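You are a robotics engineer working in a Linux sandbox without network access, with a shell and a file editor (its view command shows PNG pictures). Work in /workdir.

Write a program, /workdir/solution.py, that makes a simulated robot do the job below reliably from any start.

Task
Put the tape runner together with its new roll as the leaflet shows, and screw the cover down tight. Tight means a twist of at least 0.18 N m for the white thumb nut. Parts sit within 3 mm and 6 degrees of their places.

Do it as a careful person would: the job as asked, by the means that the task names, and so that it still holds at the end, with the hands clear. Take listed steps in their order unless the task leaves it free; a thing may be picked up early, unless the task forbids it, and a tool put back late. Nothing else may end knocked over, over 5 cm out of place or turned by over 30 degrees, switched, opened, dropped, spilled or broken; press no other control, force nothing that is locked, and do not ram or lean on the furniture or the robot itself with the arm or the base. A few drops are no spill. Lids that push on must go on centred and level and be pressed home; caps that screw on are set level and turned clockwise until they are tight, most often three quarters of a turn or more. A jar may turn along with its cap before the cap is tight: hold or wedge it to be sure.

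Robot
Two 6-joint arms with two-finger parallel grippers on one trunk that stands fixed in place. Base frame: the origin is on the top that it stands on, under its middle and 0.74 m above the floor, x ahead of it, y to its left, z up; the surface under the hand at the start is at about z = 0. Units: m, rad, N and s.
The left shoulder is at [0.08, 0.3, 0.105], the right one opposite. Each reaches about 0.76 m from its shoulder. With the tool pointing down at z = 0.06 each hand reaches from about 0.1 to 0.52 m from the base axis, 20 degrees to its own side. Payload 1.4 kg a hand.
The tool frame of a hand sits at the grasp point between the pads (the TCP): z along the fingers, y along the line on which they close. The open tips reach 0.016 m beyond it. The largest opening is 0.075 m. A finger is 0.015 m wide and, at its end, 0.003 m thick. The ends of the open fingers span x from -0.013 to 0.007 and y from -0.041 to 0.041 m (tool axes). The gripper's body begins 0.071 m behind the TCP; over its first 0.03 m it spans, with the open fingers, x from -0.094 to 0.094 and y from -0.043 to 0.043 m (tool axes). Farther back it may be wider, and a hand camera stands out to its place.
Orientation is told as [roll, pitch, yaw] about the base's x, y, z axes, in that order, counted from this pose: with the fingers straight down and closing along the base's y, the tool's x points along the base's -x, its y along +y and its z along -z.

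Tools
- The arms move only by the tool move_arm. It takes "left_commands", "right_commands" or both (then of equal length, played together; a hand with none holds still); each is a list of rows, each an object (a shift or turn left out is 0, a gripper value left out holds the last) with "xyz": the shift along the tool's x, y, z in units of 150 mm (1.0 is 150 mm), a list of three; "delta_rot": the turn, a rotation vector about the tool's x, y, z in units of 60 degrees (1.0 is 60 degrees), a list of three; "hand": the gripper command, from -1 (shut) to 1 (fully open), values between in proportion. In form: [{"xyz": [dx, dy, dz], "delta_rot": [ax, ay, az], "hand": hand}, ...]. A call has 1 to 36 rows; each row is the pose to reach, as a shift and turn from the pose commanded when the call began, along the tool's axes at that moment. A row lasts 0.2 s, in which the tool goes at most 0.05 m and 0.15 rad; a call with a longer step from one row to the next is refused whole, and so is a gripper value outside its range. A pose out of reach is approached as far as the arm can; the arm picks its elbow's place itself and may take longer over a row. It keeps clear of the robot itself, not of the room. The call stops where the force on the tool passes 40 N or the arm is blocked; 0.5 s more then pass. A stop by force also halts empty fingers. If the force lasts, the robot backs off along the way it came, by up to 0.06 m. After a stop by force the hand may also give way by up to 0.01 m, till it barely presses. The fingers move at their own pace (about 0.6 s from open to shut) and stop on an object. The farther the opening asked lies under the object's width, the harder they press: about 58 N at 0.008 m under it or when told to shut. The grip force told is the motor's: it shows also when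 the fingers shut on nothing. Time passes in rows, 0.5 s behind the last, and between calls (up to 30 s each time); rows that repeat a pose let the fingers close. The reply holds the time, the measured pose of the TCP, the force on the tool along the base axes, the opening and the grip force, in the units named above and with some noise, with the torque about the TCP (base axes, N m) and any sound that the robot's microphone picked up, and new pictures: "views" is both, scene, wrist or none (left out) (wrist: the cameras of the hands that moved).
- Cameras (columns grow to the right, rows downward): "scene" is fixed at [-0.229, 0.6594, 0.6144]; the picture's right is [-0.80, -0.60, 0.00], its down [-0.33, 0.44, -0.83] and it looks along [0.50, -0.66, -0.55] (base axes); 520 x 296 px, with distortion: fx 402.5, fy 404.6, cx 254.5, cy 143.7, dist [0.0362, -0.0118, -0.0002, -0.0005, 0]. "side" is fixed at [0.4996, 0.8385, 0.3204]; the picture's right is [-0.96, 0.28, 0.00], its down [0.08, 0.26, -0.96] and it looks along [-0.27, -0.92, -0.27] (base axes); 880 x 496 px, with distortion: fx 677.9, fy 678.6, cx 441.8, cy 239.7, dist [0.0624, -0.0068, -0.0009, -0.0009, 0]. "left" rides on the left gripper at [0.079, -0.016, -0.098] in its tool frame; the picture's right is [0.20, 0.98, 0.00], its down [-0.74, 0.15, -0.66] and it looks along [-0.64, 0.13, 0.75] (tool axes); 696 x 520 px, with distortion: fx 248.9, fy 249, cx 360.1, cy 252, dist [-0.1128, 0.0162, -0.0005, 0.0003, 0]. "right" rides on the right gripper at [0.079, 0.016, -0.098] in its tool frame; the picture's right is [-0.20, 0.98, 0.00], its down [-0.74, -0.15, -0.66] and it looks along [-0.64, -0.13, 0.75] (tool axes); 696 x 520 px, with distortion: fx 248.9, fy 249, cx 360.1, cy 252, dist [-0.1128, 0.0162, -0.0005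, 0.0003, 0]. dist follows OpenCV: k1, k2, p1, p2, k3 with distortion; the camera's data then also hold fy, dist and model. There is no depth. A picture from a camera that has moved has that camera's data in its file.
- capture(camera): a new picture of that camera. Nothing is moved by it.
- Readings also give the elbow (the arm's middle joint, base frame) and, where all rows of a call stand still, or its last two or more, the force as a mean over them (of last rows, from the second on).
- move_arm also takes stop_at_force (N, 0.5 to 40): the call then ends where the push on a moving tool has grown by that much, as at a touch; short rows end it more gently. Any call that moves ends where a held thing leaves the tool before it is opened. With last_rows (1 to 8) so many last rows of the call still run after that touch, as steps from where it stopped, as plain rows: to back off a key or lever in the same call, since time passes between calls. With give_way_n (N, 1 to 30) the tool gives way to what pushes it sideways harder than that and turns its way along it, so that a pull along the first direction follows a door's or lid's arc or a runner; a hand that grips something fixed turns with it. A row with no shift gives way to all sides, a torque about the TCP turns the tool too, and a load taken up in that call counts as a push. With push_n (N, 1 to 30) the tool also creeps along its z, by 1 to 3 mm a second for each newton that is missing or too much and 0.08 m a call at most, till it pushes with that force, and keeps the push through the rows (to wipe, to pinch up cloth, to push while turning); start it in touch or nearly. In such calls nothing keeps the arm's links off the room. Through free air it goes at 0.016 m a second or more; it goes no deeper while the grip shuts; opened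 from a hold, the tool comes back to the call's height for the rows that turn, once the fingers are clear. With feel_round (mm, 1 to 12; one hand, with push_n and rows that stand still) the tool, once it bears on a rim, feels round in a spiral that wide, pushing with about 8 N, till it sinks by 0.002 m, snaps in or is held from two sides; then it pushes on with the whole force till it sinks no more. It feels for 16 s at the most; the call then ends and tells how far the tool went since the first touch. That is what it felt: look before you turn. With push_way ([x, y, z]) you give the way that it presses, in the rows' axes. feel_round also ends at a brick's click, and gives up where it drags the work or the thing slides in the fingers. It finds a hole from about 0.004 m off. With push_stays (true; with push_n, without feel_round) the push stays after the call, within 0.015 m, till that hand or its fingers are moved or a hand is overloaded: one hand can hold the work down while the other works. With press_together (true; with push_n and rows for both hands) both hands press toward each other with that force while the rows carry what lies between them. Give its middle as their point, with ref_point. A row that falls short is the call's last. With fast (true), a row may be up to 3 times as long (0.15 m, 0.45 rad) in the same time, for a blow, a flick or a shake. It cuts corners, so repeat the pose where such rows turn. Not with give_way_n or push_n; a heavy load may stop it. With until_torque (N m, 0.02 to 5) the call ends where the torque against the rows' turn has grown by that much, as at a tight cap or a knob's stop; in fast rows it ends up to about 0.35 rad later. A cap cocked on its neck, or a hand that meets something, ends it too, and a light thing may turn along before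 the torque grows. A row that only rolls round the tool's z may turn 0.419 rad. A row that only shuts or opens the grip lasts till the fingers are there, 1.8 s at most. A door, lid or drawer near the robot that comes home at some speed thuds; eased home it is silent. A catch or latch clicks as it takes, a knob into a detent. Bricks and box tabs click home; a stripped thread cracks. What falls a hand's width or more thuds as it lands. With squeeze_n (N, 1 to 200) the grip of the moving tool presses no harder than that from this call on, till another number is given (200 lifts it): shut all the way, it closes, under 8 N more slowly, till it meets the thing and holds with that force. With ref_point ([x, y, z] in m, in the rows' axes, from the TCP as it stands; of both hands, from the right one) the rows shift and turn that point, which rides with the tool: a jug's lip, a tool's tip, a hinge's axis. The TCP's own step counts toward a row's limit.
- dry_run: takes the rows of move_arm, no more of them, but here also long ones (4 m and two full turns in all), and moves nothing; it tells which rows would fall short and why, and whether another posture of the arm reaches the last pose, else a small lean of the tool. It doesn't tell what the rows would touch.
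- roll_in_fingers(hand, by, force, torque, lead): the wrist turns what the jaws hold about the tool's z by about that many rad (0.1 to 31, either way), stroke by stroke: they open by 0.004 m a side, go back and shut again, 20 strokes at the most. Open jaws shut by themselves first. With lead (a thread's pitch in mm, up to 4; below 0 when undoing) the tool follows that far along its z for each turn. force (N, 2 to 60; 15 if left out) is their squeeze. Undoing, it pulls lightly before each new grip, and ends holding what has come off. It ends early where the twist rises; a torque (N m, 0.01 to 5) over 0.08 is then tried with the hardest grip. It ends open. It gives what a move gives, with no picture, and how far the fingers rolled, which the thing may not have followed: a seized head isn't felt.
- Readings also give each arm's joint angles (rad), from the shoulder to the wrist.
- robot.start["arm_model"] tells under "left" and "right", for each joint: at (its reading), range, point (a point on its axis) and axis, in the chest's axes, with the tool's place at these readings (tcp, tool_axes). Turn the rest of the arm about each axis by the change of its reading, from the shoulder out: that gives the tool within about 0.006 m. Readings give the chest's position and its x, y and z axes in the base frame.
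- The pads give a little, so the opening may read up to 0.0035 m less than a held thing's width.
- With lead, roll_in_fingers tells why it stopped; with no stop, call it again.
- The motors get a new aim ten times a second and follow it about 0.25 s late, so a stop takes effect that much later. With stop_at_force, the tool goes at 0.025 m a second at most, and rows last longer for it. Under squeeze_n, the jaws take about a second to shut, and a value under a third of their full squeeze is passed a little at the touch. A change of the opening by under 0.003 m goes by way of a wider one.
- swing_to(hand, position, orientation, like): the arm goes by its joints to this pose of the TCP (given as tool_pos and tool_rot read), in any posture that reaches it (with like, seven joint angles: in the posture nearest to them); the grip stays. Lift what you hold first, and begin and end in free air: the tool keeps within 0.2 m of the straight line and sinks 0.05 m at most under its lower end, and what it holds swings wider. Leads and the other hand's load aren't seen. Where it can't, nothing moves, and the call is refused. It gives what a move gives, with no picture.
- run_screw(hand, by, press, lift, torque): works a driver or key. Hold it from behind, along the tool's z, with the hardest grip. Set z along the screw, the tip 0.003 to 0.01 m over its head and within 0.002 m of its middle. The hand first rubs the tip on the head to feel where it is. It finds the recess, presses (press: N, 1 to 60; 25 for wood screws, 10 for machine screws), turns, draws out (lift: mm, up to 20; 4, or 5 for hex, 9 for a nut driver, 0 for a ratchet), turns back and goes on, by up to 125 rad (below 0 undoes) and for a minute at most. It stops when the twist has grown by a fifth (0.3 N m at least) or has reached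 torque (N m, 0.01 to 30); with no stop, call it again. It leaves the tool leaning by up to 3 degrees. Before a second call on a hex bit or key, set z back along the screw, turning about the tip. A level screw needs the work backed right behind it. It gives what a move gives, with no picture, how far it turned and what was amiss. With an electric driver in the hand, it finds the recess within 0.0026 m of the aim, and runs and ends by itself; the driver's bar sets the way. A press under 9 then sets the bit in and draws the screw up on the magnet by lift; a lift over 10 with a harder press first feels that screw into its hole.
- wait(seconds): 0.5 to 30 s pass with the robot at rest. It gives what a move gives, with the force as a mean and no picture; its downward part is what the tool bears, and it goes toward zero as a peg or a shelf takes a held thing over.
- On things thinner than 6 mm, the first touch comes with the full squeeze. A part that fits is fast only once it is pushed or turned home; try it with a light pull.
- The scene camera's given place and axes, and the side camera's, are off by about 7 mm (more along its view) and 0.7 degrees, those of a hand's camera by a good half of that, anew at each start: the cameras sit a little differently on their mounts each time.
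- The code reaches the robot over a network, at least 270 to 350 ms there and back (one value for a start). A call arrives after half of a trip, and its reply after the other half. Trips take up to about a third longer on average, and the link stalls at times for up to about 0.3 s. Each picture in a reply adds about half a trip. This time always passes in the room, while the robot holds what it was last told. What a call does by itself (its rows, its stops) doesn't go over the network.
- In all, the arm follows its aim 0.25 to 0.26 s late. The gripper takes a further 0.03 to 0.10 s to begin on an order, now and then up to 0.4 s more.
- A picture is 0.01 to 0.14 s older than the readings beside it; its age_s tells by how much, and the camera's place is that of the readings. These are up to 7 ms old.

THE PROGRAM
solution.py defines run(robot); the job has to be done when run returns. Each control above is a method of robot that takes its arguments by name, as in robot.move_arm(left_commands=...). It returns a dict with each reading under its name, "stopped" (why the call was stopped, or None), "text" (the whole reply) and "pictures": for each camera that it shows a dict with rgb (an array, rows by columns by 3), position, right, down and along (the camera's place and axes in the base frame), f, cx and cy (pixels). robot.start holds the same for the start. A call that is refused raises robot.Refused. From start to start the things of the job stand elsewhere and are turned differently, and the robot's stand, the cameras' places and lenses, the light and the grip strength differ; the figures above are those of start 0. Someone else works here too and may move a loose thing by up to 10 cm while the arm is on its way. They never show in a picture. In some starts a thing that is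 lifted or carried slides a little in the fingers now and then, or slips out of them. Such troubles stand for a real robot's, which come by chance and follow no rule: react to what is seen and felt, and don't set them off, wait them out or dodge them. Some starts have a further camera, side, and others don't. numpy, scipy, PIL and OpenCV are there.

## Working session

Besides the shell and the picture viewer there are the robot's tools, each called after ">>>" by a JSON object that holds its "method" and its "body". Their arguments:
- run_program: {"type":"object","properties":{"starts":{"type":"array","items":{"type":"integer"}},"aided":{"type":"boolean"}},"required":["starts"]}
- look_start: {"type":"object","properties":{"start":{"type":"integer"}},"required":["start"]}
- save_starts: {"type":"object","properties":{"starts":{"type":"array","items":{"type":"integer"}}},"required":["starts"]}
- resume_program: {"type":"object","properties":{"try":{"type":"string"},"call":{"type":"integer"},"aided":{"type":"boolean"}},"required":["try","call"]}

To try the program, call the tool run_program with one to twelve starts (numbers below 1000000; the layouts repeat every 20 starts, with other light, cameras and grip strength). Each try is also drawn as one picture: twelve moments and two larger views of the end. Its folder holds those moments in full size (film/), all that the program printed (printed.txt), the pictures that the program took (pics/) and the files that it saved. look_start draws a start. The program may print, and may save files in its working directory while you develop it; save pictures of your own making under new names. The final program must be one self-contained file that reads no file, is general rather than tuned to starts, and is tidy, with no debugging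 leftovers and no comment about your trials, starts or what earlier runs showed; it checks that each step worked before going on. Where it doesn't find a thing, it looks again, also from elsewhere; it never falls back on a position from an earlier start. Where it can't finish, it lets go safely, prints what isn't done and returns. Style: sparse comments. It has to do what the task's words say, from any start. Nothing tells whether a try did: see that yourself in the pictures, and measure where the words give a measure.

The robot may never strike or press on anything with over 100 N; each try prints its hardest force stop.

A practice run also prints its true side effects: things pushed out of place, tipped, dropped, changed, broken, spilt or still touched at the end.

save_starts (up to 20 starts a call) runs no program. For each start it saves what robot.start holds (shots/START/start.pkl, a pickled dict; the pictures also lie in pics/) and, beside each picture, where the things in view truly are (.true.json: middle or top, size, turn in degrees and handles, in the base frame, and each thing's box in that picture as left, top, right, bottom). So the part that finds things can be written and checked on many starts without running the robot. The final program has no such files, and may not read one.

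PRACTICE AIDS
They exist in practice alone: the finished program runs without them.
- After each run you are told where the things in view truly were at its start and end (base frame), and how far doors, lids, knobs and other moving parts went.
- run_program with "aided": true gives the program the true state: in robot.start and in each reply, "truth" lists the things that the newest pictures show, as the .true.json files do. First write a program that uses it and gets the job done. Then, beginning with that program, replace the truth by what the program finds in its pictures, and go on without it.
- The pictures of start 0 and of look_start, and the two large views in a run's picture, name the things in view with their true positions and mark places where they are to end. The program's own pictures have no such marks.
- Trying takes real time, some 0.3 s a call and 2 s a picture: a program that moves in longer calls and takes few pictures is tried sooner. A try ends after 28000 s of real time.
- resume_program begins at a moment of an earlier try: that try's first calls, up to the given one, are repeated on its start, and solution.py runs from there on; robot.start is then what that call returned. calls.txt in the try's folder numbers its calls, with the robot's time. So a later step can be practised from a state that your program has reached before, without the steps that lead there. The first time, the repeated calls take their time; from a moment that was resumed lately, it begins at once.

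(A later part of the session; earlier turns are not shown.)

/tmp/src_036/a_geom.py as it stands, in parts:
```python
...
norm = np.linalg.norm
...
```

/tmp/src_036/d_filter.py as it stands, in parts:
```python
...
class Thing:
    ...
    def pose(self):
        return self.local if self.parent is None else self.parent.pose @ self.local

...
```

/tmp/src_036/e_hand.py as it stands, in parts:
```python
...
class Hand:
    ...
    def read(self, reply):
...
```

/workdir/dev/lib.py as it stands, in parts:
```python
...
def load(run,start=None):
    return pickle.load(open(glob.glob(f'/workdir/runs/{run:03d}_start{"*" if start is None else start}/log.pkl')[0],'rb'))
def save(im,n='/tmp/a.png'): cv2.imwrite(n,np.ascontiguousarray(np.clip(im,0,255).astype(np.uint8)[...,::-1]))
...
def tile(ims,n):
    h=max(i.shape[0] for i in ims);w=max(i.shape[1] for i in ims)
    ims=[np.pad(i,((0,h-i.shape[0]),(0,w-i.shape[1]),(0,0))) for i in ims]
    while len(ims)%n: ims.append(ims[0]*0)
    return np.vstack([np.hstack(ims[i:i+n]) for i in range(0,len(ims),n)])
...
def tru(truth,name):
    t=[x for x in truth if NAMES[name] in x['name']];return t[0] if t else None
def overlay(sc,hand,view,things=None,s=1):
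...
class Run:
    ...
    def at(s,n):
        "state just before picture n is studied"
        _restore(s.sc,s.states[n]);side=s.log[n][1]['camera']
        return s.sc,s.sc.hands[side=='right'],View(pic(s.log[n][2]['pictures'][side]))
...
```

```bash
cd /workdir; cat src/i_job.py src/z_run.py
```

```text
# ---------------------------------------------------------------- the job

# In the leaflet's order: the pin that a part goes on, the height of its seat, and
# the heights of its foot at which it meets something that guides it (mm).
SEATS = {"small wheel": ("drive", 5.2, [26.4]), "large wheel": ("post", 5.2, [48.5]),
         "spool": ("drive", 9.2, [30.2]), "tape roll": ("post", 9.2, [48.5, 30.2]),
         "guide roller": ("guide", 4.6, [26.4]), "nose roller": ("nose", 4.6, [26.4]),
         "cover": ("post", 5.2, [20.5, 9]), "thumb nut": ("post", 41.4, [48.5])}
THREAD = 5.5 * MM
# The twist to reach beyond that of running down (N m), and the push that keeps the runner from turning along (N).
TIGHT, PUSH = 0.31, 22


class Assembler(Handler):
    def __init__(self, robot):
        super().__init__(robot)
        self.parts = [next(t for t in self.things if t.name == name) for name in SEATS]
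        self.fitted, self.fittings, self.misses, self.tight, self.running = 0, 0, 0, False, [0.05]

    @property
    def base(self):
        """What shows of the runner."""
        return self.cover if self.case.parent is self.cover else self.case

    def seat(self, part):
        pin, height, _ = SEATS[part.name]
        return self.case.pose @ shift(*np.array([*PINS[pin][:2], height]) * MM)

    def mouths(self, part):
        """How far over its seat a part meets its guides."""
        return (np.array(SEATS[part.name][2]) - SEATS[part.name][1]) * MM

    def rise(self, part):
        return max(self.mouths(part)[0] + 0.008, 0.033 * (part is self.cover))

    def seating(self, part):
        return [(0, lambda G: self.seat(part) if slant(G) < 27 * DEG else None)]

    def misfit(self, part):
        """Where a part is, seen from its seat, leaving out the spin of a round one."""
        T = inv(self.seat(part)) @ part.pose
        return frame(between(UP, T[:3, 2]), T[:3, 3]) if part.shape.round else T

    def seated(self, part):
        """A part that was pushed home again and again may seem a little higher; the cover will tell."""
        error, high = untwist(self.misfit(part)), np.clip(1.5 * self.fittings, 2.5, 5.5) * MM
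        most = (3.5 * MM, 1.9 * MM, 3 * DEG) if part is self.cover else (2.5 * MM, high, 6 * DEG)
        return norm(error[:2]) < most[0] and -8 * MM < error[2] < most[1] and norm(error[3:]) < most[2]

    def over_seat(self, hand, height, offset=(0, 0)):
        part, seat = hand.load, self.seat(hand.load)
        return self.holding(hand, seat @ shift(*offset, height) @ inv(self.misfit(part)) @ inv(seat) @ part.pose)

    def sight(self, hand, base):
        """Measures a held part against what it goes on, as far as that shows."""
        seen = self.study(hand, self.picture(hand), [hand.load, base])
        for thing in (hand.load, base):
            if thing and thing not in seen:
                thing.stale = True
                raise Setback(f"the {thing.name} is not in sight")

    def nudge(self, hand, height, offset=(0, 0), step=0.004):
        self.glide(hand, self.over_seat(hand, height, offset), step, rest=2)
        self.sight(hand, None if hand.load is self.cover else self.base)

    def line_up(self, hand, height):
        ends = np.array([PINS["post"], PINS["nose"]]) * MM * [hand.load is self.cover, 0, 0]
        for tries in range(4):
            T = self.misfit(hand.load)
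            if (norm((apply(T, ends) - ends)[:, :2], axis=1).max() < (0.8 + 0.15 * tries) * MM
                    and T[2, 3] < height + 4 * MM and tilt(T) < 1.5 * DEG):
                return
            self.nudge(hand, height)

    def thread(self, hand):
        """Lowers a part onto its pin, feeling a little to the sides where it does not go."""
        part = hand.load
        for mouth in self.mouths(part):
            depth = max(mouth - 7 * MM, -MM)
            for offset in [(0, 0), (0, 0), *ring(1.2 * MM, sides=5)[[0, 2, 4, 1, 3]]]:
                self.line_up(hand, mouth + 3 * MM)
                self.nudge(hand, depth, offset, 0.002)
                if self.misfit(part)[2, 3] < (mouth + max(depth, 0)) / 2:
                    break
                self.nudge(hand, mouth + 4 * MM)
            else:
                raise Setback(f"the {part.name} does not go on")
        self.glide(hand, self.over_seat(hand, -0.5 * MM), 0.002, rest=2)

    def present(self, hand, target):
        """Brings a held part over its seat. The cover stops beside it first, to see the case."""
        part = hand.load
        goal = self.holding(hand, lifted(target, self.rise(part)))
        if part is self.cover:
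            asides = filter(hand.reaches, [shift(*offset, 0.018) @ goal for offset in ring(0.075, sides=12)])
            self.travel(hand, max(asides, key=lambda T: self.share(hand, self.case, T), default=goal))
            self.sight(hand, self.case)
            goal = self.over_seat(hand, self.rise(part))
        self.travel(hand, goal)
        self.sight(hand, None if part is self.cover else self.base)
        if norm(self.misfit(part)[:2, 3]) > 0.012:
            raise Setback("the runner has moved")

    def fit_part(self, hand):
        """Puts a held part on. Returns whether there was a way."""
        part = hand.load
        self.locate(self.base)
        _, target = self.placing(hand, part, inv(part.local), self.seating(part), self.rise(part))
        if target is None:
            return False
        self.present(hand, target)
        self.thread(hand)
        self.fittings += 1
        self.release(hand, doubt([0.7 * MM, 0.7 * MM, 2 * MM], [0.03, 0.03, 0.01]))
        self.withdraw(hand)
        self.study(hand, self.picture(hand), [part, self.base])
        return True

    def clear(self, point, possible, but=None):
        """Picks up the neighbour of a point without which a step is possible, or else the nearest."""
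        def rank(thing):
            thing.known = False
            helps = possible()
            thing.known = True
            return not helps, norm(thing.middle - point) - thing.shape.radius

        near = [t for t in self.loose(but) if t is not self.base and norm(t.middle - point) < 0.13 + t.shape.radius]
        for thing in sorted(near, key=rank):
            self.reserved = [self.outline(thing, thing.pose)]
            if self.take(thing, partial(self.spots, thing)):
                return
        self.margin = MARGIN / 4
        raise Setback("there is too little room")

    def free_sites(self):
        return [(cost, lambda G, T=T: T) for cost, T, blockers in self.sites() if not blockers][:60]

    def take_case(self):
        """Picks up the case to lay it flat and in reach, or first what is in the way of that."""
        for _, site, blockers in self.sites()[:1]:
            self.reserved = [self.outline(self.case, site)]
            if any(self.take(thing, partial(self.spots, thing)) for thing in blockers):
                return
        self.reserved = []
        if not (self.take(self.case, self.free_sites) or self.take(self.case, partial(self.spots, self.case))):
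            self.clear(self.case.middle, lambda: self.plan(self.case, self.free_sites, 0.02)[1])

    def ways_on(self, part):
        """The (hand, grasp) by which a part could be put on its seat."""
        ways = [(hand, grasp(part.shape, yaw, pitch * DEG))
                for pitch, yaw, hand in product((0, -16), (0, np.pi)[:2 - part.shape.round], self.hands)]
        return [(hand, G) for hand, G in ways
                if self.placing(hand, part, G, self.seating(part), self.rise(part))[1] is not None]

    def take_part(self, part):
        """Picks up a part for its seat, or to lay it handier, or picks up what is in the way."""
        if self.take(part, partial(self.seating, part), self.rise(part)):
            return
        ways = self.ways_on(part)
        if not ways:
            self.clear(self.seat(part)[:3, 3], partial(self.ways_on, part), part)
        elif not self.take(part, partial(self.spots, part, ways)):
            self.clear(part.middle, lambda: any(self.pickups(hand, part) for hand in self.hands), part)

    def strokes(self):
        """The hand for the nut, and its grasps along the longest clockwise stroke."""
        best, centre = (0, None, []), shift(*self.nut.pose[:3, 3])
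        for pitch, hand in product((0, -8, -16, -24), self.hands):
            obstacles, cloud = self.obstacles(hand, self.nut, others=False), hand_cloud(gape(self.nut.shape))
            radial, run = heading(self.nut.middle - hand.arm.waist), []
            for yaw in radial + np.arange(75, -76, -7.5) * DEG:
                G = grasp(self.nut.shape, yaw, pitch * DEG, 1.5 * MM)
                cost = self.access(hand, obstacles, cloud, centre @ G, -0.012)
                run = run + [(cost, G)] if cost < np.inf else []
                merit = len(run) > 6 and len(run) / (1 - pitch / 8) - np.mean([cost for cost, _ in run])
                if merit > best[0]:
                    best = merit, hand, [G for _, G in run[:len(run) - (len(run) - 1) % 4]]
        if best[1] is None:
            raise Setback("the thumb nut is out of reach")
        return best[1:]

    def grip_nut(self, hand, G):
        """Takes hold of the nut on its post. Returns the frame about whose z it turns."""
        for _ in range(2):
            if not self.look(hand, self.nut, self.cover) and self.nut.stale:
                raise Setback("the thumb nut is not in sight")
            goal = shift(*self.nut.pose[:3, 3]) @ G
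            near = distance(hand.pose, goal) < 5 * MM
            hand.settle(goal, MM, 2)
            if near:
                break
        hand.grip(0)
        if abs(hand.opening - self.nut.shape.width + MM) > 3 * MM:
            self.leave_nut(hand)
            raise Setback("the thumb nut is not gripped squarely")
        return shift(*self.nut.pose[:2, 3], (hand.pose @ inv(G))[2, 3])

    def leave_nut(self, hand, moved=(0, 0)):
        hand.follow([hand.pose], pressing=True)
        hand.grip(gape(self.nut.shape))
        self.cover.local = shift(*moved) @ self.cover.local
        self.cover.loosen(doubt([1.5 * MM, 1.5 * MM, 0], [0, 0, 0.04 + norm(moved) / 0.05]))
        self.nut.loosen(doubt([0.2 * MM, 0.2 * MM, 0.6 * MM], [0.01, 0.01, 0]))
        self.nut.stale = self.cover.stale = True

    def nut_down(self):
        return self.misfit(self.nut)[2, 3] < 2.2 * MM - THREAD

    def run_nut(self, hand, poses, depth, torque):
        if hand.follow([lifted(T, -depth) for T in poses], pressing=True, until_torque=torque):
            self.running.append(hand.torque[2])

    def snug(self, hand, poses):
        """Bears on the nut and turns it, in small steps once it gets stiff. Returns whether it got tight."""
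        depth, free, twists = 8 * MM, hand.force[2], []
        for k, T in enumerate(poses[:1] + poses):
            if not hand.follow([lifted(T, -depth)], rest=3, pressing=True):
                break
            depth = min(depth + np.clip((PUSH - hand.force[2] + free) / 2500, -3 * MM, 4 * MM), 16 * MM)
            twists.append(hand.torque[2] - np.median(self.running))
            twist_now, sliding = np.mean(twists[-2:]), norm((hand.pose - T)[:2, 3]) > 6 * MM
            if k > 2 and twist_now > TIGHT - 0.06 * sliding:
                print(f"The thumb nut takes {twist_now:.2f} N m more than in running down.")
                return True
            if sliding:
                break
            if k == 3 and twist_now < 0.08:
                self.run_nut(hand, poses[k:], depth, 0.25)
                break
        return False

    def tighten(self):
        """Runs the nut down stroke by stroke until it is tight."""
        self.locate(self.cover)
        hand, grasps = self.strokes()
        self.travel(hand, shift(*self.nut.pose[:3, 3]) @ grasps[0] @ shift(z=-0.02), gape(self.nut.shape))
        for _ in range(11 * 48 // (len(grasps) - 1)):
            axis = self.grip_nut(hand, grasps[0])
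            poses, gripped = [axis @ G for G in grasps], hand.pose @ inv(grasps[0])
            if self.nut_down():
                self.tight = self.snug(hand, poses)
            else:
                self.run_nut(hand, poses[:1] + poses, 4 * MM, 0.4)
            done = np.argmin([norm(hand.pose[:3, :3] - G[:3, :3]) for G in grasps])
            moved = (hand.pose @ inv(grasps[done]) - gripped)[:2, 3]
            moved *= ramp(norm(moved), 3 * MM, 6 * MM)
            self.leave_nut(hand, moved)
            if self.tight:
                break
            self.move(hand, [shift(*moved) @ T for T in poses[done::-1]], rest=2)
        self.withdraw(hand)
        self.look(hand, self.nut, self.cover)
        self.tight &= self.nut_down()
        if not self.tight:
            raise Setback("the thumb nut is not down and tight")

    def unload(self, hand, part):
        """Fits what a hand holds if that is due and can be done, and else puts it down."""
        thing, self.misses = hand.load, self.misses + 1
        if not (thing is part and self.misses < 4 and self.fit_part(hand)
                or thing is self.case and self.put_down(hand, self.free_sites())
                or thing is part and self.put_down(hand, self.spots(part, self.ways_on(part)))
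                or self.put_down(hand, self.spots(thing))):
            raise Setback(f"there is no place for the {thing.name}")
        self.misses, self.reserved = 0, []

    def sited(self):
        return self.fitted > 0 or self.case.parent is None and self.siting(self.case.pose) < 2

    def step(self):
        """Does the next thing that the job needs."""
        if not self.board.known:
            return self.survey()
        part = self.parts[self.fitted] if self.fitted < len(self.parts) else None
        for hand in self.hands:
            if hand.load:
                return self.unload(hand, part if self.sited() else None)
        self.misses = 0
        for thing in self.things:
            if not thing.known and not thing.missed:
                thing.missed = True
                self.locate(thing)
        self.locate(self.base)
        if not self.sited():
            return self.take_case()
        if not part:
            return self.tighten()
        self.locate(part)
        if not self.seated(part):
            return self.take_part(part)
        if part is self.cover:
            self.case.attach(part)
        else:
            part.attach(self.case)
        self.fitted, self.fittings, self.margin = self.fitted + 1, 0, MARGIN

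    def attempt(self, action, *arguments):
        """Returns whether an action went without a setback."""
        try:
            action(*arguments)
        except (Setback, self.robot.Refused) as setback:
            print(f"Setback: {setback}.")
            return False
        return True

    def work(self):
        setbacks = 0
        for _ in range(100):
            fitted = self.fitted
            if not self.attempt(self.step):
                setbacks += 1
                for hand in self.hands:
                    self.attempt(self.recover, hand)
            if self.fitted > fitted:
                setbacks = 0
            if self.tight or setbacks > 7:
                return

    def stand_clear(self):
        for hand in self.hands:
            if hand.load:
                self.attempt(self.put_down, hand, self.spots(hand.load))
            if hand.load:
                self.attempt(self.let_go, hand)
            if self.board.known:
                self.attempt(self.park, hand)


def run(robot):
    job = Assembler(robot)
    job.work()
    job.stand_clear()
    if job.tight:
        print("The tape runner is put together and its cover is screwed down tight.")
    else:
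        left = [f"fitting the {part.name}" for part in job.parts[job.fitted:]]
        print("Not done:", ", ".join(left + ["tightening the thumb nut"]))
```

```bash
cd /workdir; cat dev/lib.py | head -90; cat dev/ov.sh dev/tr.sh; sed -n 1,60p runs/042_start94/trace.txt | cut -c1-200
```

```text
import glob,pickle,os
for _f in sorted(glob.glob('/workdir/src/[a-y]_*.py')): exec(compile(open(_f).read(),_f,'exec'))
def load(run,start=None):
    return pickle.load(open(glob.glob(f'/workdir/runs/{run:03d}_start{"*" if start is None else start}/log.pkl')[0],'rb'))
def save(im,n='/tmp/a.png'): cv2.imwrite(n,np.ascontiguousarray(np.clip(im,0,255).astype(np.uint8)[...,::-1]))
def zoom(a,s): return cv2.resize(a,None,fx=s,fy=s,interpolation=cv2.INTER_CUBIC)
def tile(ims,n):
    h=max(i.shape[0] for i in ims);w=max(i.shape[1] for i in ims)
    ims=[np.pad(i,((0,h-i.shape[0]),(0,w-i.shape[1]),(0,0))) for i in ims]
    while len(ims)%n: ims.append(ims[0]*0)
    return np.vstack([np.hstack(ims[i:i+n]) for i in range(0,len(ims),n)])
def crop(v,traces,size=300,label='',pad=8,raw=False):
    p=np.vstack([t.uv for t in traces]);c=(p.min(0)+p.max(0))/2;r=(p.max(0)-p.min(0)).max()/2+pad;s=size/2/r
    M=np.array([[-s,0,size/2+s*c[0]],[0,-s,size/2+s*c[1]]])
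    im=np.clip(cv2.warpAffine(v.image,M,(size,size),flags=cv2.INTER_CUBIC),0,255).astype(np.uint8)
    for t in [] if raw else traces:
        off,w=v.find_edges(t.uv,t.normal,1.5,t.rule)
        for u,o,ww in zip(t.uv,off,w):
            cv2.circle(im,tuple(((M@np.r_[u,1])*16).astype(int)),16,((0,255,0) if t.telling else (0,255,255)) if ww>0 and abs(o)<.6 else (255,0,0),-1,cv2.LINE_AA,4)
    cv2.putText(im,label,(2,12),0,.42,(0,0,0),3);cv2.putText(im,label,(2,12),0,.42,(255,255,255));return im
def pic(p):
    if not isinstance(p['rgb'],bytes): return p
    im=cv2.imdecode(np.frombuffer(p['rgb'],np.uint8),1);return {**p,'rgb':im[...,::-1].copy() if p.get('bgr') else im}
class Stub:
    def __init__(s,start): s.start=start
NAMES={'cover':'runner cover','case':'runner case','large wheel':'large','small wheel':'small','tape roll':'new tape','spool':'red','guide roller':'green','nose roller':'black','thumb nut':'nut','board':'board'}
def tru(truth,name):
    t=[x for x in truth if NAMES[name] in x['name']];return t[0] if t else None
def overlay(sc,hand,view,things=None,s=1):
    im=np.clip(zoom(view.image,s),0,255).astype(np.uint8)
    for t in things or [sc.board]+sc.things:
        if not t.known: continue
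        for tr in trace_shape(view,inv(hand.pose@hand.mount)@t.pose,t.shape,sc.blockers(hand,t))[0]:
            off,w=view.find_edges(tr.uv,tr.normal,1.5,tr.rule)
            for u,o,ww in zip(tr.uv,off,w):
                cv2.circle(im,tuple((((u+.5)*s-.5)*16).astype(int)),12,((0,255,0) if tr.telling else (0,255,255)) if ww>0 and abs(o)<.8 else (255,0,0),-1,cv2.LINE_AA,4)
    return np.ascontiguousarray(im[::-1,::-1])
_rec=open('/workdir/dev/rec.py').read()
exec(_rec[:_rec.index('class _Rec')])
class Run:
    def __init__(s,run,start=None):
        s.dir=os.path.dirname(glob.glob(f'/workdir/runs/{run:03d}_start{"*" if start is None else start}/log.pkl')[0])
        s.log=pickle.load(open(s.dir+'/log.pkl','rb'));s.states=pickle.load(open(s.dir+'/states.pkl','rb'))
        st=s.log[0][2];s.sc=Assembler(Stub(st))
        for h in s.sc.hands: h.lens=View(pic(st['pictures'][h.side]))
    def at(s,n):
        "state just before picture n is studied"
        _restore(s.sc,s.states[n]);side=s.log[n][1]['camera']
        return s.sc,s.sc.hands[side=='right'],View(pic(s.log[n][2]['pictures'][side]))
    def thing(s,name): return next(t for t in s.sc.things+[s.sc.board] if t.name.startswith(name))
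    def show(s,n,name,size=400,pad=25,raw=False):
        sc,h,v=s.at(n);t=s.thing(name);f=sc.measure(h,v,t)
        tr=trace_shape(v,f.T,t.shape,sc.blockers(h,t))[0]
        if not tr: tr=trace_shape(v,f.T,t.shape,[])[0]
        return crop(v,tr,size,f'{n} q{f.quality:.2f} sc{f.score:.2f} sh{f.share:.2f} n{f.count}',pad,raw)
restore=_restore
#!/bin/bash
grep -v '^   [0-9]' /workdir/runs/$(printf %03d $1)_start$2/trace.txt | grep -v -E 'line_up| hold | release | present |step$| take |recover| pick |fit_part' | cut -c1-110
#!/bin/bash
# tr.sh RUN START FROM TO : trace lines by call number
awk -v a=$3 -v b=$4 '{ if (match($0,/^(#|   )[0-9]+/)) { n=substr($0,RSTART,RLENGTH); gsub(/[# ]/,"",n); n=n+0 } if (n>=a && n<=b) print }' /workdir/runs/$(printf %03d $1)_start$2/trace.txt | sed -E 's/  +/ /g; s/\[ /[/g; s/ \]/]/g; s/; the commanded.*//' | cut -c1-${5:-170}
first grip [125.1   0.   19. ]
#0 step
#0 survey
   1 mv l n9 at [290. 101. 140.] short [-0.2 -1.1  0.5] [ 0.  -0.3 -0.4] F[ 1.3 -1.5  0. ] T0.05 w75.3   
   3 mv l n12 at [222. 340. 140.] short [-1.7  0.1 -0.4] [ 0.  -0.1  0.5] F[ 0.1  0.  -0.1] T0.01 w75.3   
   5 mv r n9 at [ 289. -101.  141.] short [ 1.3  1.  -0.7] [ 0.1 -0.5  0.2] F[2.  1.8 0.5] T-0.01 w75.2   
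   7 mv r n12 at [ 220. -340.  139.] short [ 0.1 -0.   0.9] [ 0.1  0.3 -0.1] F[ 0.8 -0.5  0.6] T-0.01 w75.2   
   8 detect small wheel [282. 231.  20.] tilt0.0r
   8 detect tape roll [527. 330.   8.] tilt0.0r
   8 detect spool [494. 218.   8.] tilt2.0
   8 detect nose roller [417.  63.  18.] tilt0.0r
   8 detect thumb nut [ 253. -210.   15.] tilt0.0r
   8 detect large wheel [428. 150.  21.] tilt0.0r
   8 detect cover [ 440. -123.   31.] tilt0.0r
   8 detect case [231. -13.  33.] tilt0.6
   8 detect guide roller [ 526. -125.    7.] tilt90.0r
#8 step
   9 mv r n15 at [234. -34. 145.] short [ 2.9  0.9 -1.2] [ 0.1 -0.4 -0.4] F[-0.3 -2.1 -1.6] T0.05 w75.2   
   10 see case True q0.81 sc0.54 sh1.00 su1 d[ 0.1 -0.2 -0.5] [-0.2  0.2 -0. ] tilt0.2r 
#10 take_case
#10 take case .
   plan case cost1.2 right pitch 0->0 yaw 108->-35 to [273. -63.   8.] 5.6s
   11 grip (0.022,) -> 21.6 F[-1.  -0.9 -1. ] 
   12 mv r n12 at [197. -89.  76.] short [-1.3 -0.2  0.8] [0.  0.2 0.1] F[0.7 1.7 0.9] T-0.01 w21.6   
   13 see case True q0.85 sc0.60 sh0.70 su2 d[ 0.2  0.6 -0.5] [-0.1 -0.   0. ] tilt0.2r 
#13 pick right case [127.   2.  29.]
   14 mv r n2 at [197. -90.  56.] short [-0.4  0.7 -0.8] [-0.1  0.3  0. ] F[0.4 0.2 0.6] T-0.01 w21.6   
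   15 see case True q0.89 sc0.65 sh0.65 su3 d[ 0.   0.3 -0.6] [-0.  -0.1  0. ] tilt0.2r 
   16 mv r n2 at [197. -90.  39.] short [-1.2  0.2 -1.5] [0.  0.4 0.1] F[0.3 0.1 0.9] T0.00 w21.6   
   17 see case True q0.96 sc0.69 sh0.60 su2 d[ 0.2  0.3 -0.4] [-0. -0.  0.] tilt0.2r 
   18 mv r n1 at [197. -90.  37.] short [-0.6  0.5  0.2] [0.1 0.1 0.1] F[-1. -1.  0.] T-0.01 w21.6   
   19 grip (0,) -> 4.9 F[-1.9 -1.4 -0.6] 
#19 hold right case
#19 step
#19 put_down right .
   20 mv r n25 at [198. -12.  61.] short [ 51.   94.2 -11.9] [ -0.3  -0.3 -71. ] F[ 2.3  2.  -0.4] T0.00 w0.1 stopped in row 15 (right hand): the held thing left the tool; the commanded pose is now th
Setback: the right hand was stopped: stopped in row 15 (right hand): the held thing left the tool; the commanded pose is now the measured one.
#20 recover left
   21 mv l n1 at [216. 331. 144.] short [-0.8 -0.   0.2] [ 0.  -0.1  0.2] F[-1.8  0.3 -1.4] T0.01 w75.3   
#21 recover right
   22 grip (0,) -> 0.1 F[0.4 2.6 0.6] 
The case has slipped out.
#22 release right .
   23 grip (0.016,) -> 16.0 F[-0.9 -0.2 -0.9] 
   24 mv r n5 at [198. -13.  99.] short [-0.1  0.2  1.1] [ 0.1 -0.1  0.1] F[ 0.1 -0.1  0.2] T0.00 w16.0   
#24 step
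   25 mv r n5 at [291. -41. 144.] short [1.8 1.5 0.8] [ 0.3 -0.5  0.1] F[ 0.1 -0.1 -1.3] T-0.02 w16.0   
   26 detect case [267. -18.  32.] tilt0.1r
#26 take_case
#26 take case .
   plan case cost1.3 right pitch -0->0 yaw 68->-35 to [288. -63.   8.] 5.4s
   27 mv r n5 at [190. -52.  76.] short [ 1.2 -0.4  1.2] [-0.2 -0.4 -0.2] F[0.6 0.4 0.4] T-0.01 w22.0   
   28 see case True q0.88 sc0.66 sh0.72 su1 d[ 0.1  0.1 -0.1] [ 0.  -0.  -0.1] tilt0.1r 
#28 pick right case [127.   2.  29.]
   29 mv r n2 at [191. -52.  56.] short [ 0.4 -0.2 -1. ] [-0.3 -0.2 -0.2] F[0.1 0.2 1.6] T0.00 w22.0   
   30 see case True q0.93 sc0.71 sh0.67 su1 d[-0.   0.1 -0.3] [-0. -0. -0.] tilt0.1r 
   31 mv r n2 at [191. -53.  37.] short [0.  0.1 0.3] [-0.1  0.1 -0.2] F[-0.7 -2.5 -0.7] T-0.01 w22.0   
   32 see case True q0.96 sc0.71 sh0.61 su1 d[ 0.3  0.4 -0.2] [ 0.  0. -0.] tilt0.1r 
   33 grip (0,) -> 4.9 F[ 0.1 -2.2 -0.4] 
#33 hold right case
```

```bash
cd /workdir; export OMP_NUM_THREADS=1; cat > /tmp/v1.py <<'E'
import sys; sys.path.insert(0,'/workdir/dev')
exec(open('/workdir/dev/lib.py').read())
r=Run(42,94)
ims=[]
for n in (164,170,175,182):
    sc,h,v=r.at(n)
    ims.append(overlay(sc,h,v))
    t=r.log[n][2].get('truth')
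    print(n,[(x['name'][:14],np.round(np.array(x.get('middle',x.get('top')))*1000),x.get('turn')) for x in t if 'cover' in x['name'] or 'green' in x['name']], np.round(sc.cover.pose[:3,3]*1000), sc.cover.known,np.round(sc.cover.middle*1000))
save(tile(ims,2))
E
python /tmp/v1.py; dev/tr.sh 42 94 60 150 | grep -v ' mv \| see \|grip' | head -90
```

```text
#61 step
#61 step
#61 take_part large wheel
#61 take large wheel . 0.0513
 plan large wheel cost2.4 left pitch -8->-8 yaw -17->-67 to [289. -61. 13.] 1.5s
#63 pick left large wheel [-4. 1. 27.]
#69 hold left large wheel
#69 step
#69 fit_part left
#69 present left [289. -61. 13.]
#71 line_up left 0.0463
#78 release left .
#81 step
#81 step
#81 take_part spool
#81 take spool . 0.0290
 plan spool cost2.6 left pitch 0->0 yaw -74->-49 to [280. -12. 17.] 1.4s
#83 pick left spool [-1. 2. 20.]
#90 hold left spool
#90 step
#90 fit_part left
#90 present left [280. -12. 17.]
#92 line_up left 0.0240
#99 release left .
#102 step
 105 detect thumb nut [259. -209. 15.] tilt0.0r
#105 step
#105 take_part tape roll
#105 take tape roll . 0.0473
 plan tape roll cost3.6 left pitch 8->8 yaw -107->-142 to [289. -61. 18.] 0.6s
#108 pick left tape roll [0. 1. 20.]
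#115 hold left tape roll
#115 step
#115 fit_part left
#115 present left [289. -61. 18.]
#117 line_up left 0.0423
#123 line_up left 0.0240
#130 release left .
#133 step
#133 step
#133 take_part guide roller
#133 take guide roller . 0.0298
 plan guide roller none
 plan guide roller none
#133 take guide roller .
 plan guide roller cost13.3 right pitch -19->-19 yaw 8->-77 to [383. -215. 15.] 0.1s
 plan guide roller none
#136 pick right guide roller [-12. -1. 8.]
#143 hold right guide roller
#143 step
#143 fit_part right
#143 put_down right .
#146 release right .
 149 detect guide roller [187. -25. 7.] tilt90.0r
#149 step
#149 take_part guide roller
#149 take guide roller . 0.0298
 plan guide roller none
 plan guide roller none
#149 take guide roller .
 plan guide roller cost11.2 right pitch -0->0 yaw 155->-85 to [359. -265. 15.] 0.4s
 plan guide roller cost10.5 right pitch 20->20 yaw -25->95 to [361. -285. 15.] 0.5sTraceback (most recent call last):
  File "/tmp/v1.py", line 9, in <module>
    print(n,[(x['name'][:14],np.round(np.array(x.get('middle',x.get('top')))*1000),x.get('turn')) for x in t if 'cover' in x['name'] or 'green' in x['name']], np.round(sc.cover.pose[:3,3]*1000), sc.cover.known,np.round(sc.cover.middle*1000))
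                                      ~~~~~~~~~~~~~~~~~~~~~~~~~~~~~~~~~~~~~~^~~~~
TypeError: unsupported operand type(s) for *: 'NoneType' and 'int'
```

View /tmp/a.png

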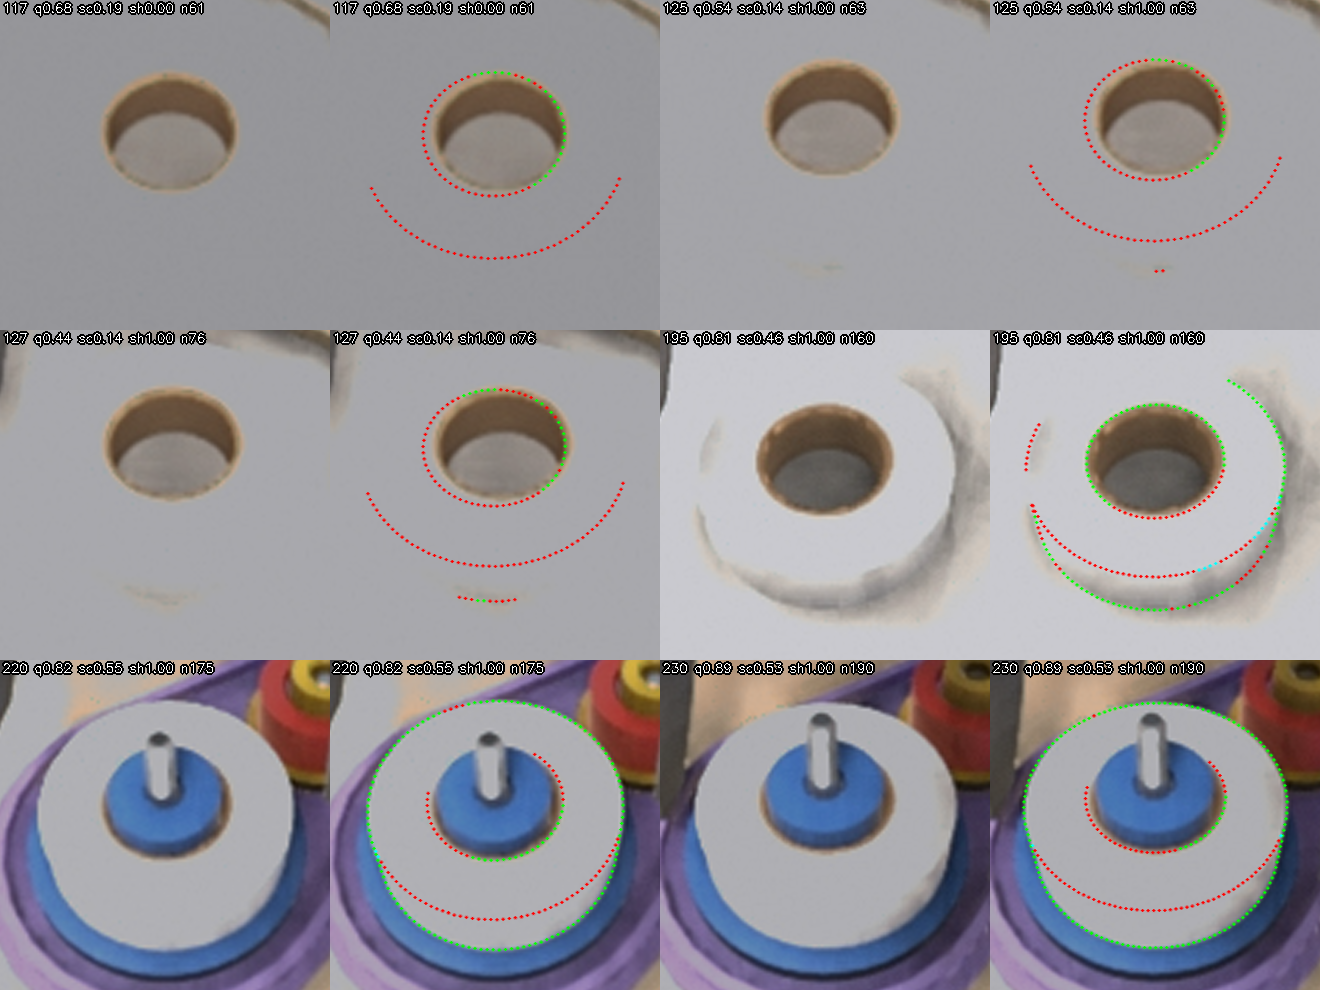

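```bash
cd /workdir; export OMP_NUM_THREADS=1; cat > /tmp/v1.py <<'E'
import sys; sys.path.insert(0,'/workdir/dev')
exec(open('/workdir/dev/lib.py').read())
r=Run(42,94)
ims=[]
for n in (8,145,149,164,170,175,182):
    if n not in r.states: print('no',n); continue
    sc,h,v=r.at(n)
    if n>8: ims.append(overlay(sc,h,v))
    t=r.log[n][2].get('truth')
    print(n,[{k:v for k,v in x.items() if k in('name','middle_m','turn_deg','top_m','middle','top','turn')} or x for x in t if 'cover' in x['name'] or 'green' in x['name']], sc.cover.known,np.round(sc.cover.middle*1000))
save(tile(ims,2))
E
python /tmp/v1.py; dev/tr.sh 42 94 133 150
```

```text
8 [{'name': 'green guide roller'}, {'name': 'tape runner cover'}] False [43.  0. 22.]
145 [{'name': 'green guide roller'}, {'name': 'tape runner cover'}] True [ 440. -124.   31.]
149 [{'name': 'green guide roller'}, {'name': 'tape runner cover'}] True [ 440. -124.   31.]
164 [{'name': 'green guide roller'}, {'name': 'tape runner cover'}] True [ 440. -124.   31.]
170 [{'name': 'green guide roller'}, {'name': 'tape runner cover'}] True [ 440. -125.   31.]
175 [{'name': 'green guide roller'}, {'name': 'tape runner cover'}] True [ 440. -125.   31.]
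182 [{'name': 'green guide roller'}, {'name': 'tape runner cover'}] True [ 440. -125.   31.]
 133 see case True q0.97 sc0.73 sh0.97 su0 d[0. 0. 0.1] [-0. 0. -0.] tilt0.1r 
 133 see tape roll True q0.95 sc0.74 sh1.00 su0 d[-0.4 0.1 -0.5] [0.3 0.4 0.] tilt0.5 misfit [-0. 0.4 1.3] [-0. -0.4 0.]
#133 step
#133 step
#133 take_part guide roller
#133 take guide roller . 0.0298
 plan guide roller none
 plan guide roller none
#133 take guide roller .
 plan guide roller cost13.3 right pitch -19->-19 yaw 8->-77 to [383. -215. 15.] 0.1s
 plan guide roller none
 134 mv l n24 at [223. 340. 139.] short [-2.7 0.3 1.3] [-0.1 -0.6 0.5] F[0.5 -0.3 -0.3] T0.00 w64.3 
 135 mv r n16 at [509. -128. 61.] short [2.8 -0.5 -3.4] [-0.1 -0.1 -0.2] F[-2.1 -1.1 -0.7] T0.02 w30.1 
 136 see guide roller True q0.84 sc0.61 sh0.94 su3 d[-0.4 1.2 -1.] [0. -0.1 -0.] tilt90.0r 
#136 pick right guide roller [-12. -1. 8.]
 137 mv r n3 at [518. -126. 40.] short [0.9 -1.1 -3.2] [-0.1 -0. -0.2] F[-1.1 0.1 0.5] T0.00 w30.1 
 138 see guide roller True q0.85 sc0.58 sh0.87 su3 d[-0.2 -0.8 -0.3] [0.1 -0. 0.2] tilt90.0r 
 139 mv r n2 at [523. -126. 22.] short [1.9 0. -2.7] [-0. 0.3 -0.1] F[0. 1.1 0.2] T0.01 w30.1 
 140 see guide roller True q0.70 sc0.47 sh0.68 su0 d[-0. 0.5 -0.1] [-0.1 -0. -0.1] tilt90.0r 
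 141 mv r n1 at [525. -127. 22.] short [-0.4 0.3 -2.5] [-0.1 0.3 0.1] F[-3.7 -0.9 1.1] T-0.03 w30.1 
 142 mv r n1 at [525. -127. 22.] short [-0.3 0.2 -2.3] [-0. 0.3 -0.] F[-2.1 0.4 3.1] T-0.01 w30.1 
 143 grip (0,) -> 12.8 F[0.1 0. 0.4] 
#143 hold right guide roller
#143 step
#143 fit_part right
#143 put_down right .
 144 mv r n34 at [188. -26. 32.] short [-1. 0.5 0.1] [0.3 0.3 0.3] F[0. -0.5 0.9] T-0.01 w12.8 
 145 see guide roller True q0.98 sc0.72 sh0.60 su0 d[-0.3 0.1 -0.6] [-0.1 0.3 0.1] tilt90.7 
 146 mv r n4 at [187. -26. 19.] short [-0.2 0.4 -0.6] [0.4 0.4 0.] F[3.2 -0.4 9.6] T0.01 w12.8 
#146 release right .
 147 grip (0.024,) -> 23.6 F[0.4 -3. 2.3] 
 148 mv r n4 at [199. -31. 52.] short [-0.6 -1.2 3.6] [-0.1 -0. 0.1] F[-0.4 0.6 -0.7] T0.00 w23.7 
 149 see guide roller True q0.94 sc0.74 sh1.00 su0 d[0.9 -0.4 -0.5] [0.3 -0.6 0.1] tilt90.0r 
 149 detect guide roller [187. -25. 7.] tilt90.0r
#149 step
#149 take_part guide roller
#149 take guide roller . 0.0298
 plan guide roller none
 plan guide roller none
#149 take guide roller .
 plan guide roller cost11.2 right pitch -0->0 yaw 155->-85 to [359. -265. 15.] 0.4s
 plan guide roller cost10.5 right pitch 20->20 yaw -25->95 to [361. -285. 15.] 0.5s
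 150 mv r n26 at [206. -32. 56.] short [-0.7 -1.6 0.3] [-0.2 -0.3 -0.4] F[-0.4 -0.7 0.] T0.00 w29.7 
```

View /tmp/a.png

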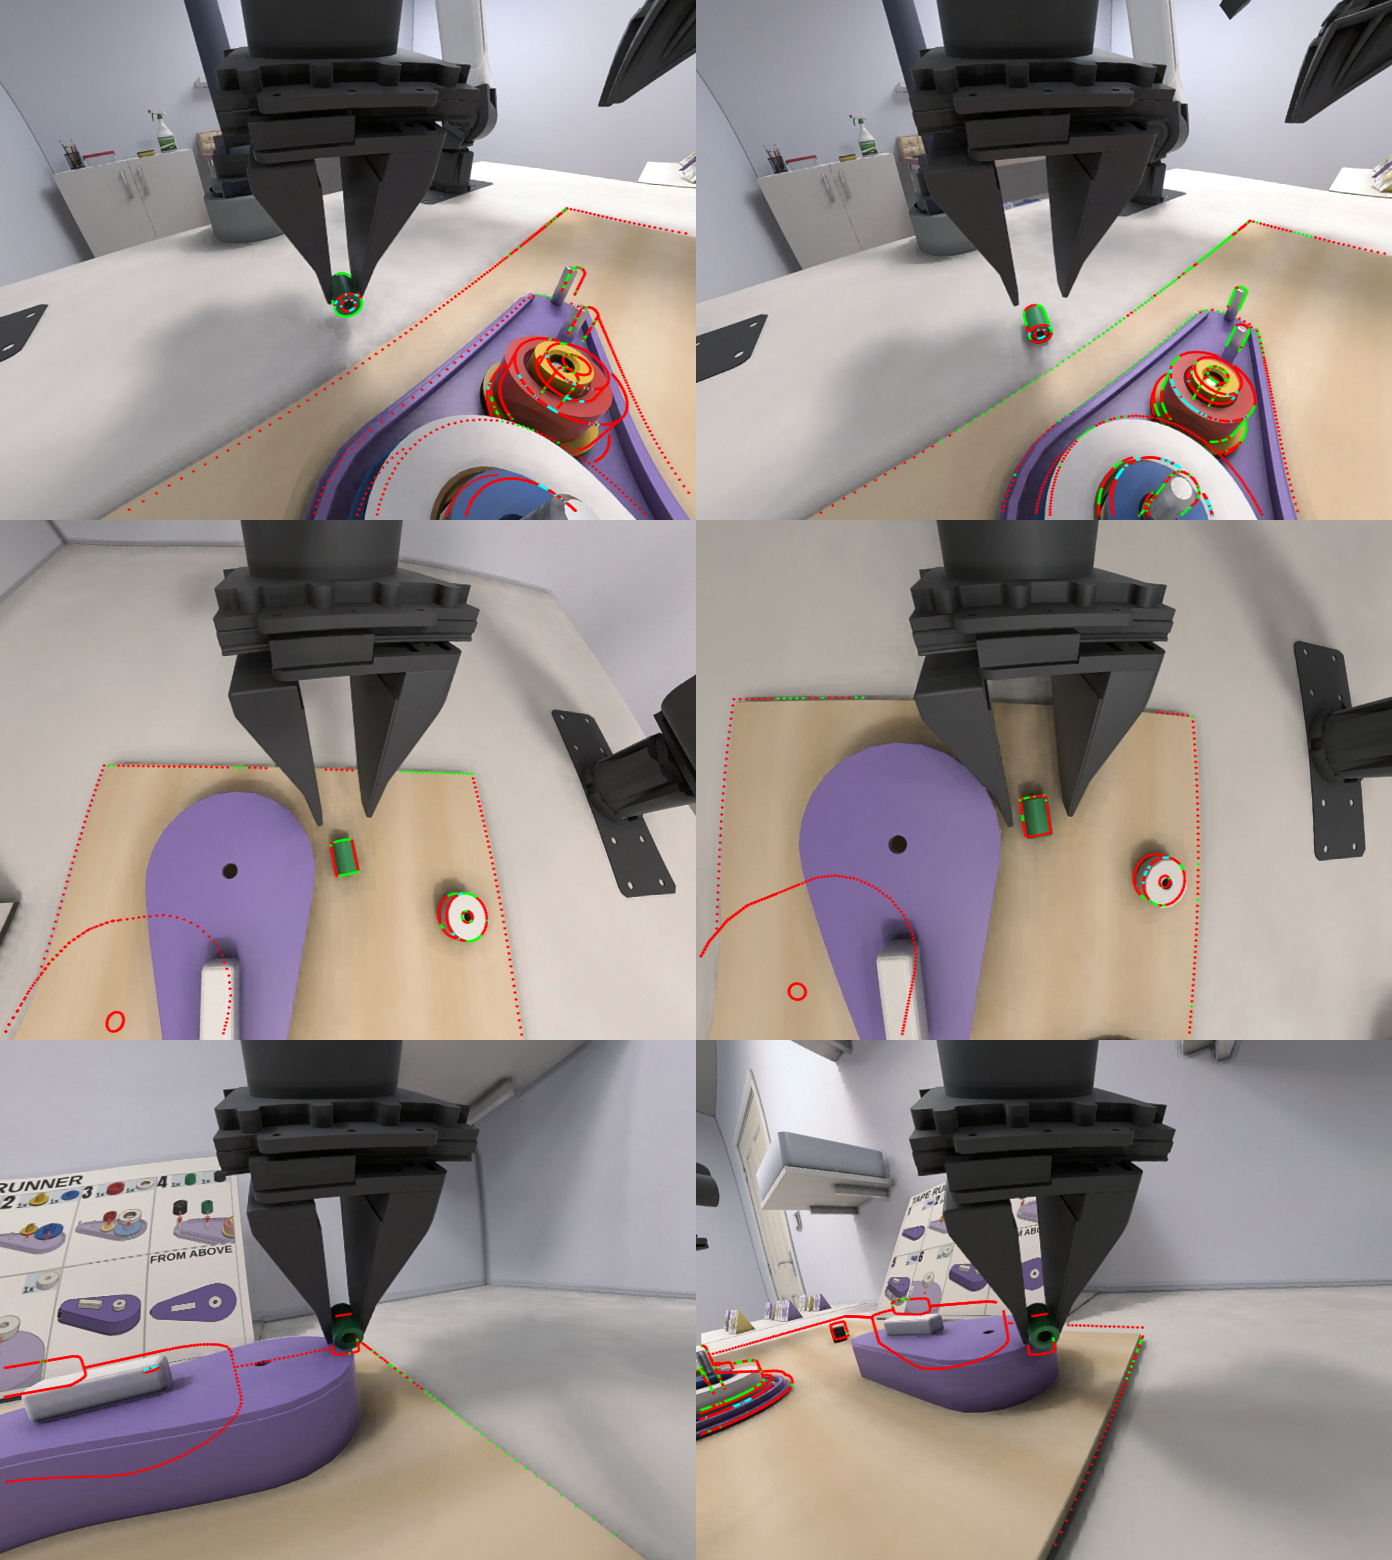

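```bash
cd /workdir; export OMP_NUM_THREADS=1; cat > /tmp/v2.py <<'E'
import sys; sys.path.insert(0,'/workdir/dev')
exec(open('/workdir/dev/lib.py').read())
r=Run(42,94)
for n in sorted(r.states):
    if n>200 or n<130: continue
    t=r.log[n][2].get('truth')
    x=tru(t,'cover')
    print(n,r.log[n][1]['camera'],x and {k:v for k,v in x.items() if k not in ('name','size','size_m')})
E
python /tmp/v2.py | cut -c1-250
```

```text
Traceback (most recent call last):
  File "/tmp/v2.py", line 4, in <module>
    for n in sorted(r.states):
             ~~~~~~^^^^^^^^^^
TypeError: '<' not supported between instances of 'int' and 'tuple'
```

```bash
cd /workdir; export OMP_NUM_THREADS=1; cat > /tmp/v2.py <<'E'
import sys; sys.path.insert(0,'/workdir/dev')
exec(open('/workdir/dev/lib.py').read())
r=Run(42,94)
last=None
for n,(c,kw,rep) in enumerate(r.log):
    if n>200: break
    x=tru(rep.get('truth') or [],'cover')
    if x:
        s=str({k:v for k,v in x.items() if 'box' not in k and k!='name'})
        if s!=last: print(n,c,kw.get('camera'),s[:200])
        last=s
E
python /tmp/v2.py | cut -c1-250
```

```text
0 start None {'centre': [0.445, -0.121, 0.031], 'size': [0.175, 0.088, 0.045], 'yaw': -90.0, 'tilt': 0, 'foot_top_z': [0.008, 0.053]}
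135 move_arm None {'centre': [0.395, -0.191, 0.031], 'size': [0.175, 0.088, 0.045], 'yaw': -88.0, 'tilt': 0, 'foot_top_z': [0.008, 0.053]}
162 move_arm None {'centre': [0.397, -0.19, 0.031], 'size': [0.175, 0.088, 0.045], 'yaw': -87.0, 'tilt': 0, 'foot_top_z': [0.008, 0.053]}
174 move_arm None {'centre': [0.41, -0.186, 0.031], 'size': [0.175, 0.088, 0.045], 'yaw': -78.0, 'tilt': 0, 'foot_top_z': [0.008, 0.053]}
176 move_arm None {'centre': [0.41, -0.186, 0.031], 'size': [0.175, 0.088, 0.045], 'yaw': -77.0, 'tilt': 0, 'foot_top_z': [0.008, 0.053]}
183 move_arm None {'centre': [0.411, -0.186, 0.031], 'size': [0.175, 0.088, 0.045], 'yaw': -77.0, 'tilt': 0, 'foot_top_z': [0.008, 0.053]}
```

```bash
cd /workdir; export OMP_NUM_THREADS=1; ls runs/*/states.pkl | cut -d/ -f2 | tr '\n' ' '; cat > /tmp/v3.py <<'E'
import glob,pickle,numpy as np,re
for d in sorted(glob.glob('/workdir/runs/0[234]*/log.pkl')):
    if int(d.split('/')[-2][:3]) in (33,35,34,32,31,23): continue
    try: log=pickle.load(open(d,'rb'))
    except Exception as e: continue
    last={}
    for n,(c,kw,rep) in enumerate(log):
        if not isinstance(rep,dict): continue
        for x in rep.get('truth') or []:
            if 'centre' not in x: continue
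            p=np.array(x['centre']);k=x['name']
            if k in last:
                m,q=last[k]
                if np.linalg.norm(p-q)>0.02 and abs(p[2]-q[2])<0.009 and 'left_tool_pos' in rep:
                    w=[rep[s+'_grip_width'] for s in('left','right')];g=[rep[s+'_gripper_force'] for s in('left','right')]
                    dd=[np.linalg.norm(np.array(rep[s+'_tool_pos'])-p) for s in('left','right')]
                    if not any(gg>5 and di<0.1 for gg,di in zip(g,dd)):
                        print(d.split('/')[-2],m,n,k[:18],np.round(q*1000),np.round(p*1000),round(np.linalg.norm(p-q)*1000),np.round(min(dd)*1000))
            last[k]=(n,p)
E
python /tmp/v3.py
```

```text
008_start0 009_start0 010_start0 011_start0 012_start0 013_start0 014_start0 015_start0 016_start0 017_start0 018_start0 019_start40 020_start41 020_start44 020_start47 020_start54 021_start47 022_start47 023_start47 024_start62 024_start63 024_start65 024_start66 024_start67 024_start68 024_start69 024_start71 024_start73 024_start75 024_start76 024_start77 025_start66 025_start69 025_start70 025_start72 025_start75 025_start78 025_start79 026_start69 026_start70 026_start75 027_start80 027_start81 027_start82 027_start83 027_start84 027_start85 027_start86 027_start87 027_start88 027_start91 027_start94 027_start96 028_start104 028_start114 028_start134 028_start89 028_start90 028_start92 028_start93 028_start94 028_start95 028_start97 028_start98 028_start99 032_start201 033_start40 033_start41 033_start42 033_start43 033_start45 033_start49 034_start40 034_start50 034_start52 034_start53 035_start40 035_start50 035_start52 035_start53 040_start216 041_start1043 041_start216 041_start217 042_start1006 042_start1043 042_start217 042_start94 Traceback (most recent call last):
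  File "/tmp/v3.py", line 7, in <module>
    for n,(c,kw,rep) in enumerate(log):
          ^^^^^^^^^^
TypeError: cannot unpack non-iterable NoneType object
```

```bash
cd /workdir; export OMP_NUM_THREADS=1; sed -i 's/for n,(c,kw,rep) in enumerate(log):/for n,e in enumerate(log):\n        if e is None: continue\n        c,kw,rep=e/' /tmp/v3.py; python /tmp/v3.py
```

```text
024_start62 290 291 black nose roller [242.  77.  23.] [310.  86.  23.] 69 127.0
024_start63 21 22 small drive wheel [327.  79.  21.] [399.  60.  21.] 74 96.0
024_start65 153 154 black nose roller [ 175. -205.   18.] [ 202. -169.   18.] 45 130.0
024_start67 144 145 black nose roller [ 153. -316.   10.] [ 219. -300.    9.] 68 116.0
024_start67 345 346 black nose roller [238. -47.  23.] [188.   5.  23.] 72 129.0
024_start77 335 336 black nose roller [181. -55.  23.] [162. -44.  23.] 22 131.0
025_start66 154 155 tape runner cover [ 315. -347.   23.] [ 352. -279.   31.] 78 103.0
025_start69 74 75 red winding spool [330. 245.  16.] [405. 235.  16.] 76 95.0
025_start72 23 24 small drive wheel [339. 347.  13.] [425. 327.  13.] 88 104.0
026_start70 217 218 white thumb nut [269. -67.  15.] [ 296. -114.   15.] 54 66.0
027_start80 145 146 tape runner cover [ 365. -196.   31.] [ 376. -154.   31.] 43 150.0
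027_start87 73 74 red winding spool [251. 326.  12.] [197. 381.   8.] 77 133.0
028_start94 83 84 black nose roller [425.  65.  18.] [370.  78.  18.] 57 108.0
028_start95 32 33 small drive wheel [421. 117.  21.] [412.  58.  21.] 60 80.0
041_start216 129 130 green guide roller [ 270. -144.   18.] [ 265. -219.   18.] 75 105.0
042_start1006 97 98 new tape roll [244. 238.  16.] [286. 189.  16.] 65 118.0
042_start217 200 201 white thumb nut [ 235. -211.   15.] [ 298. -131.   15.] 102 127.0
042_start94 134 135 tape runner cover [ 445. -121.   31.] [ 395. -191.   31.] 86 137.0
```

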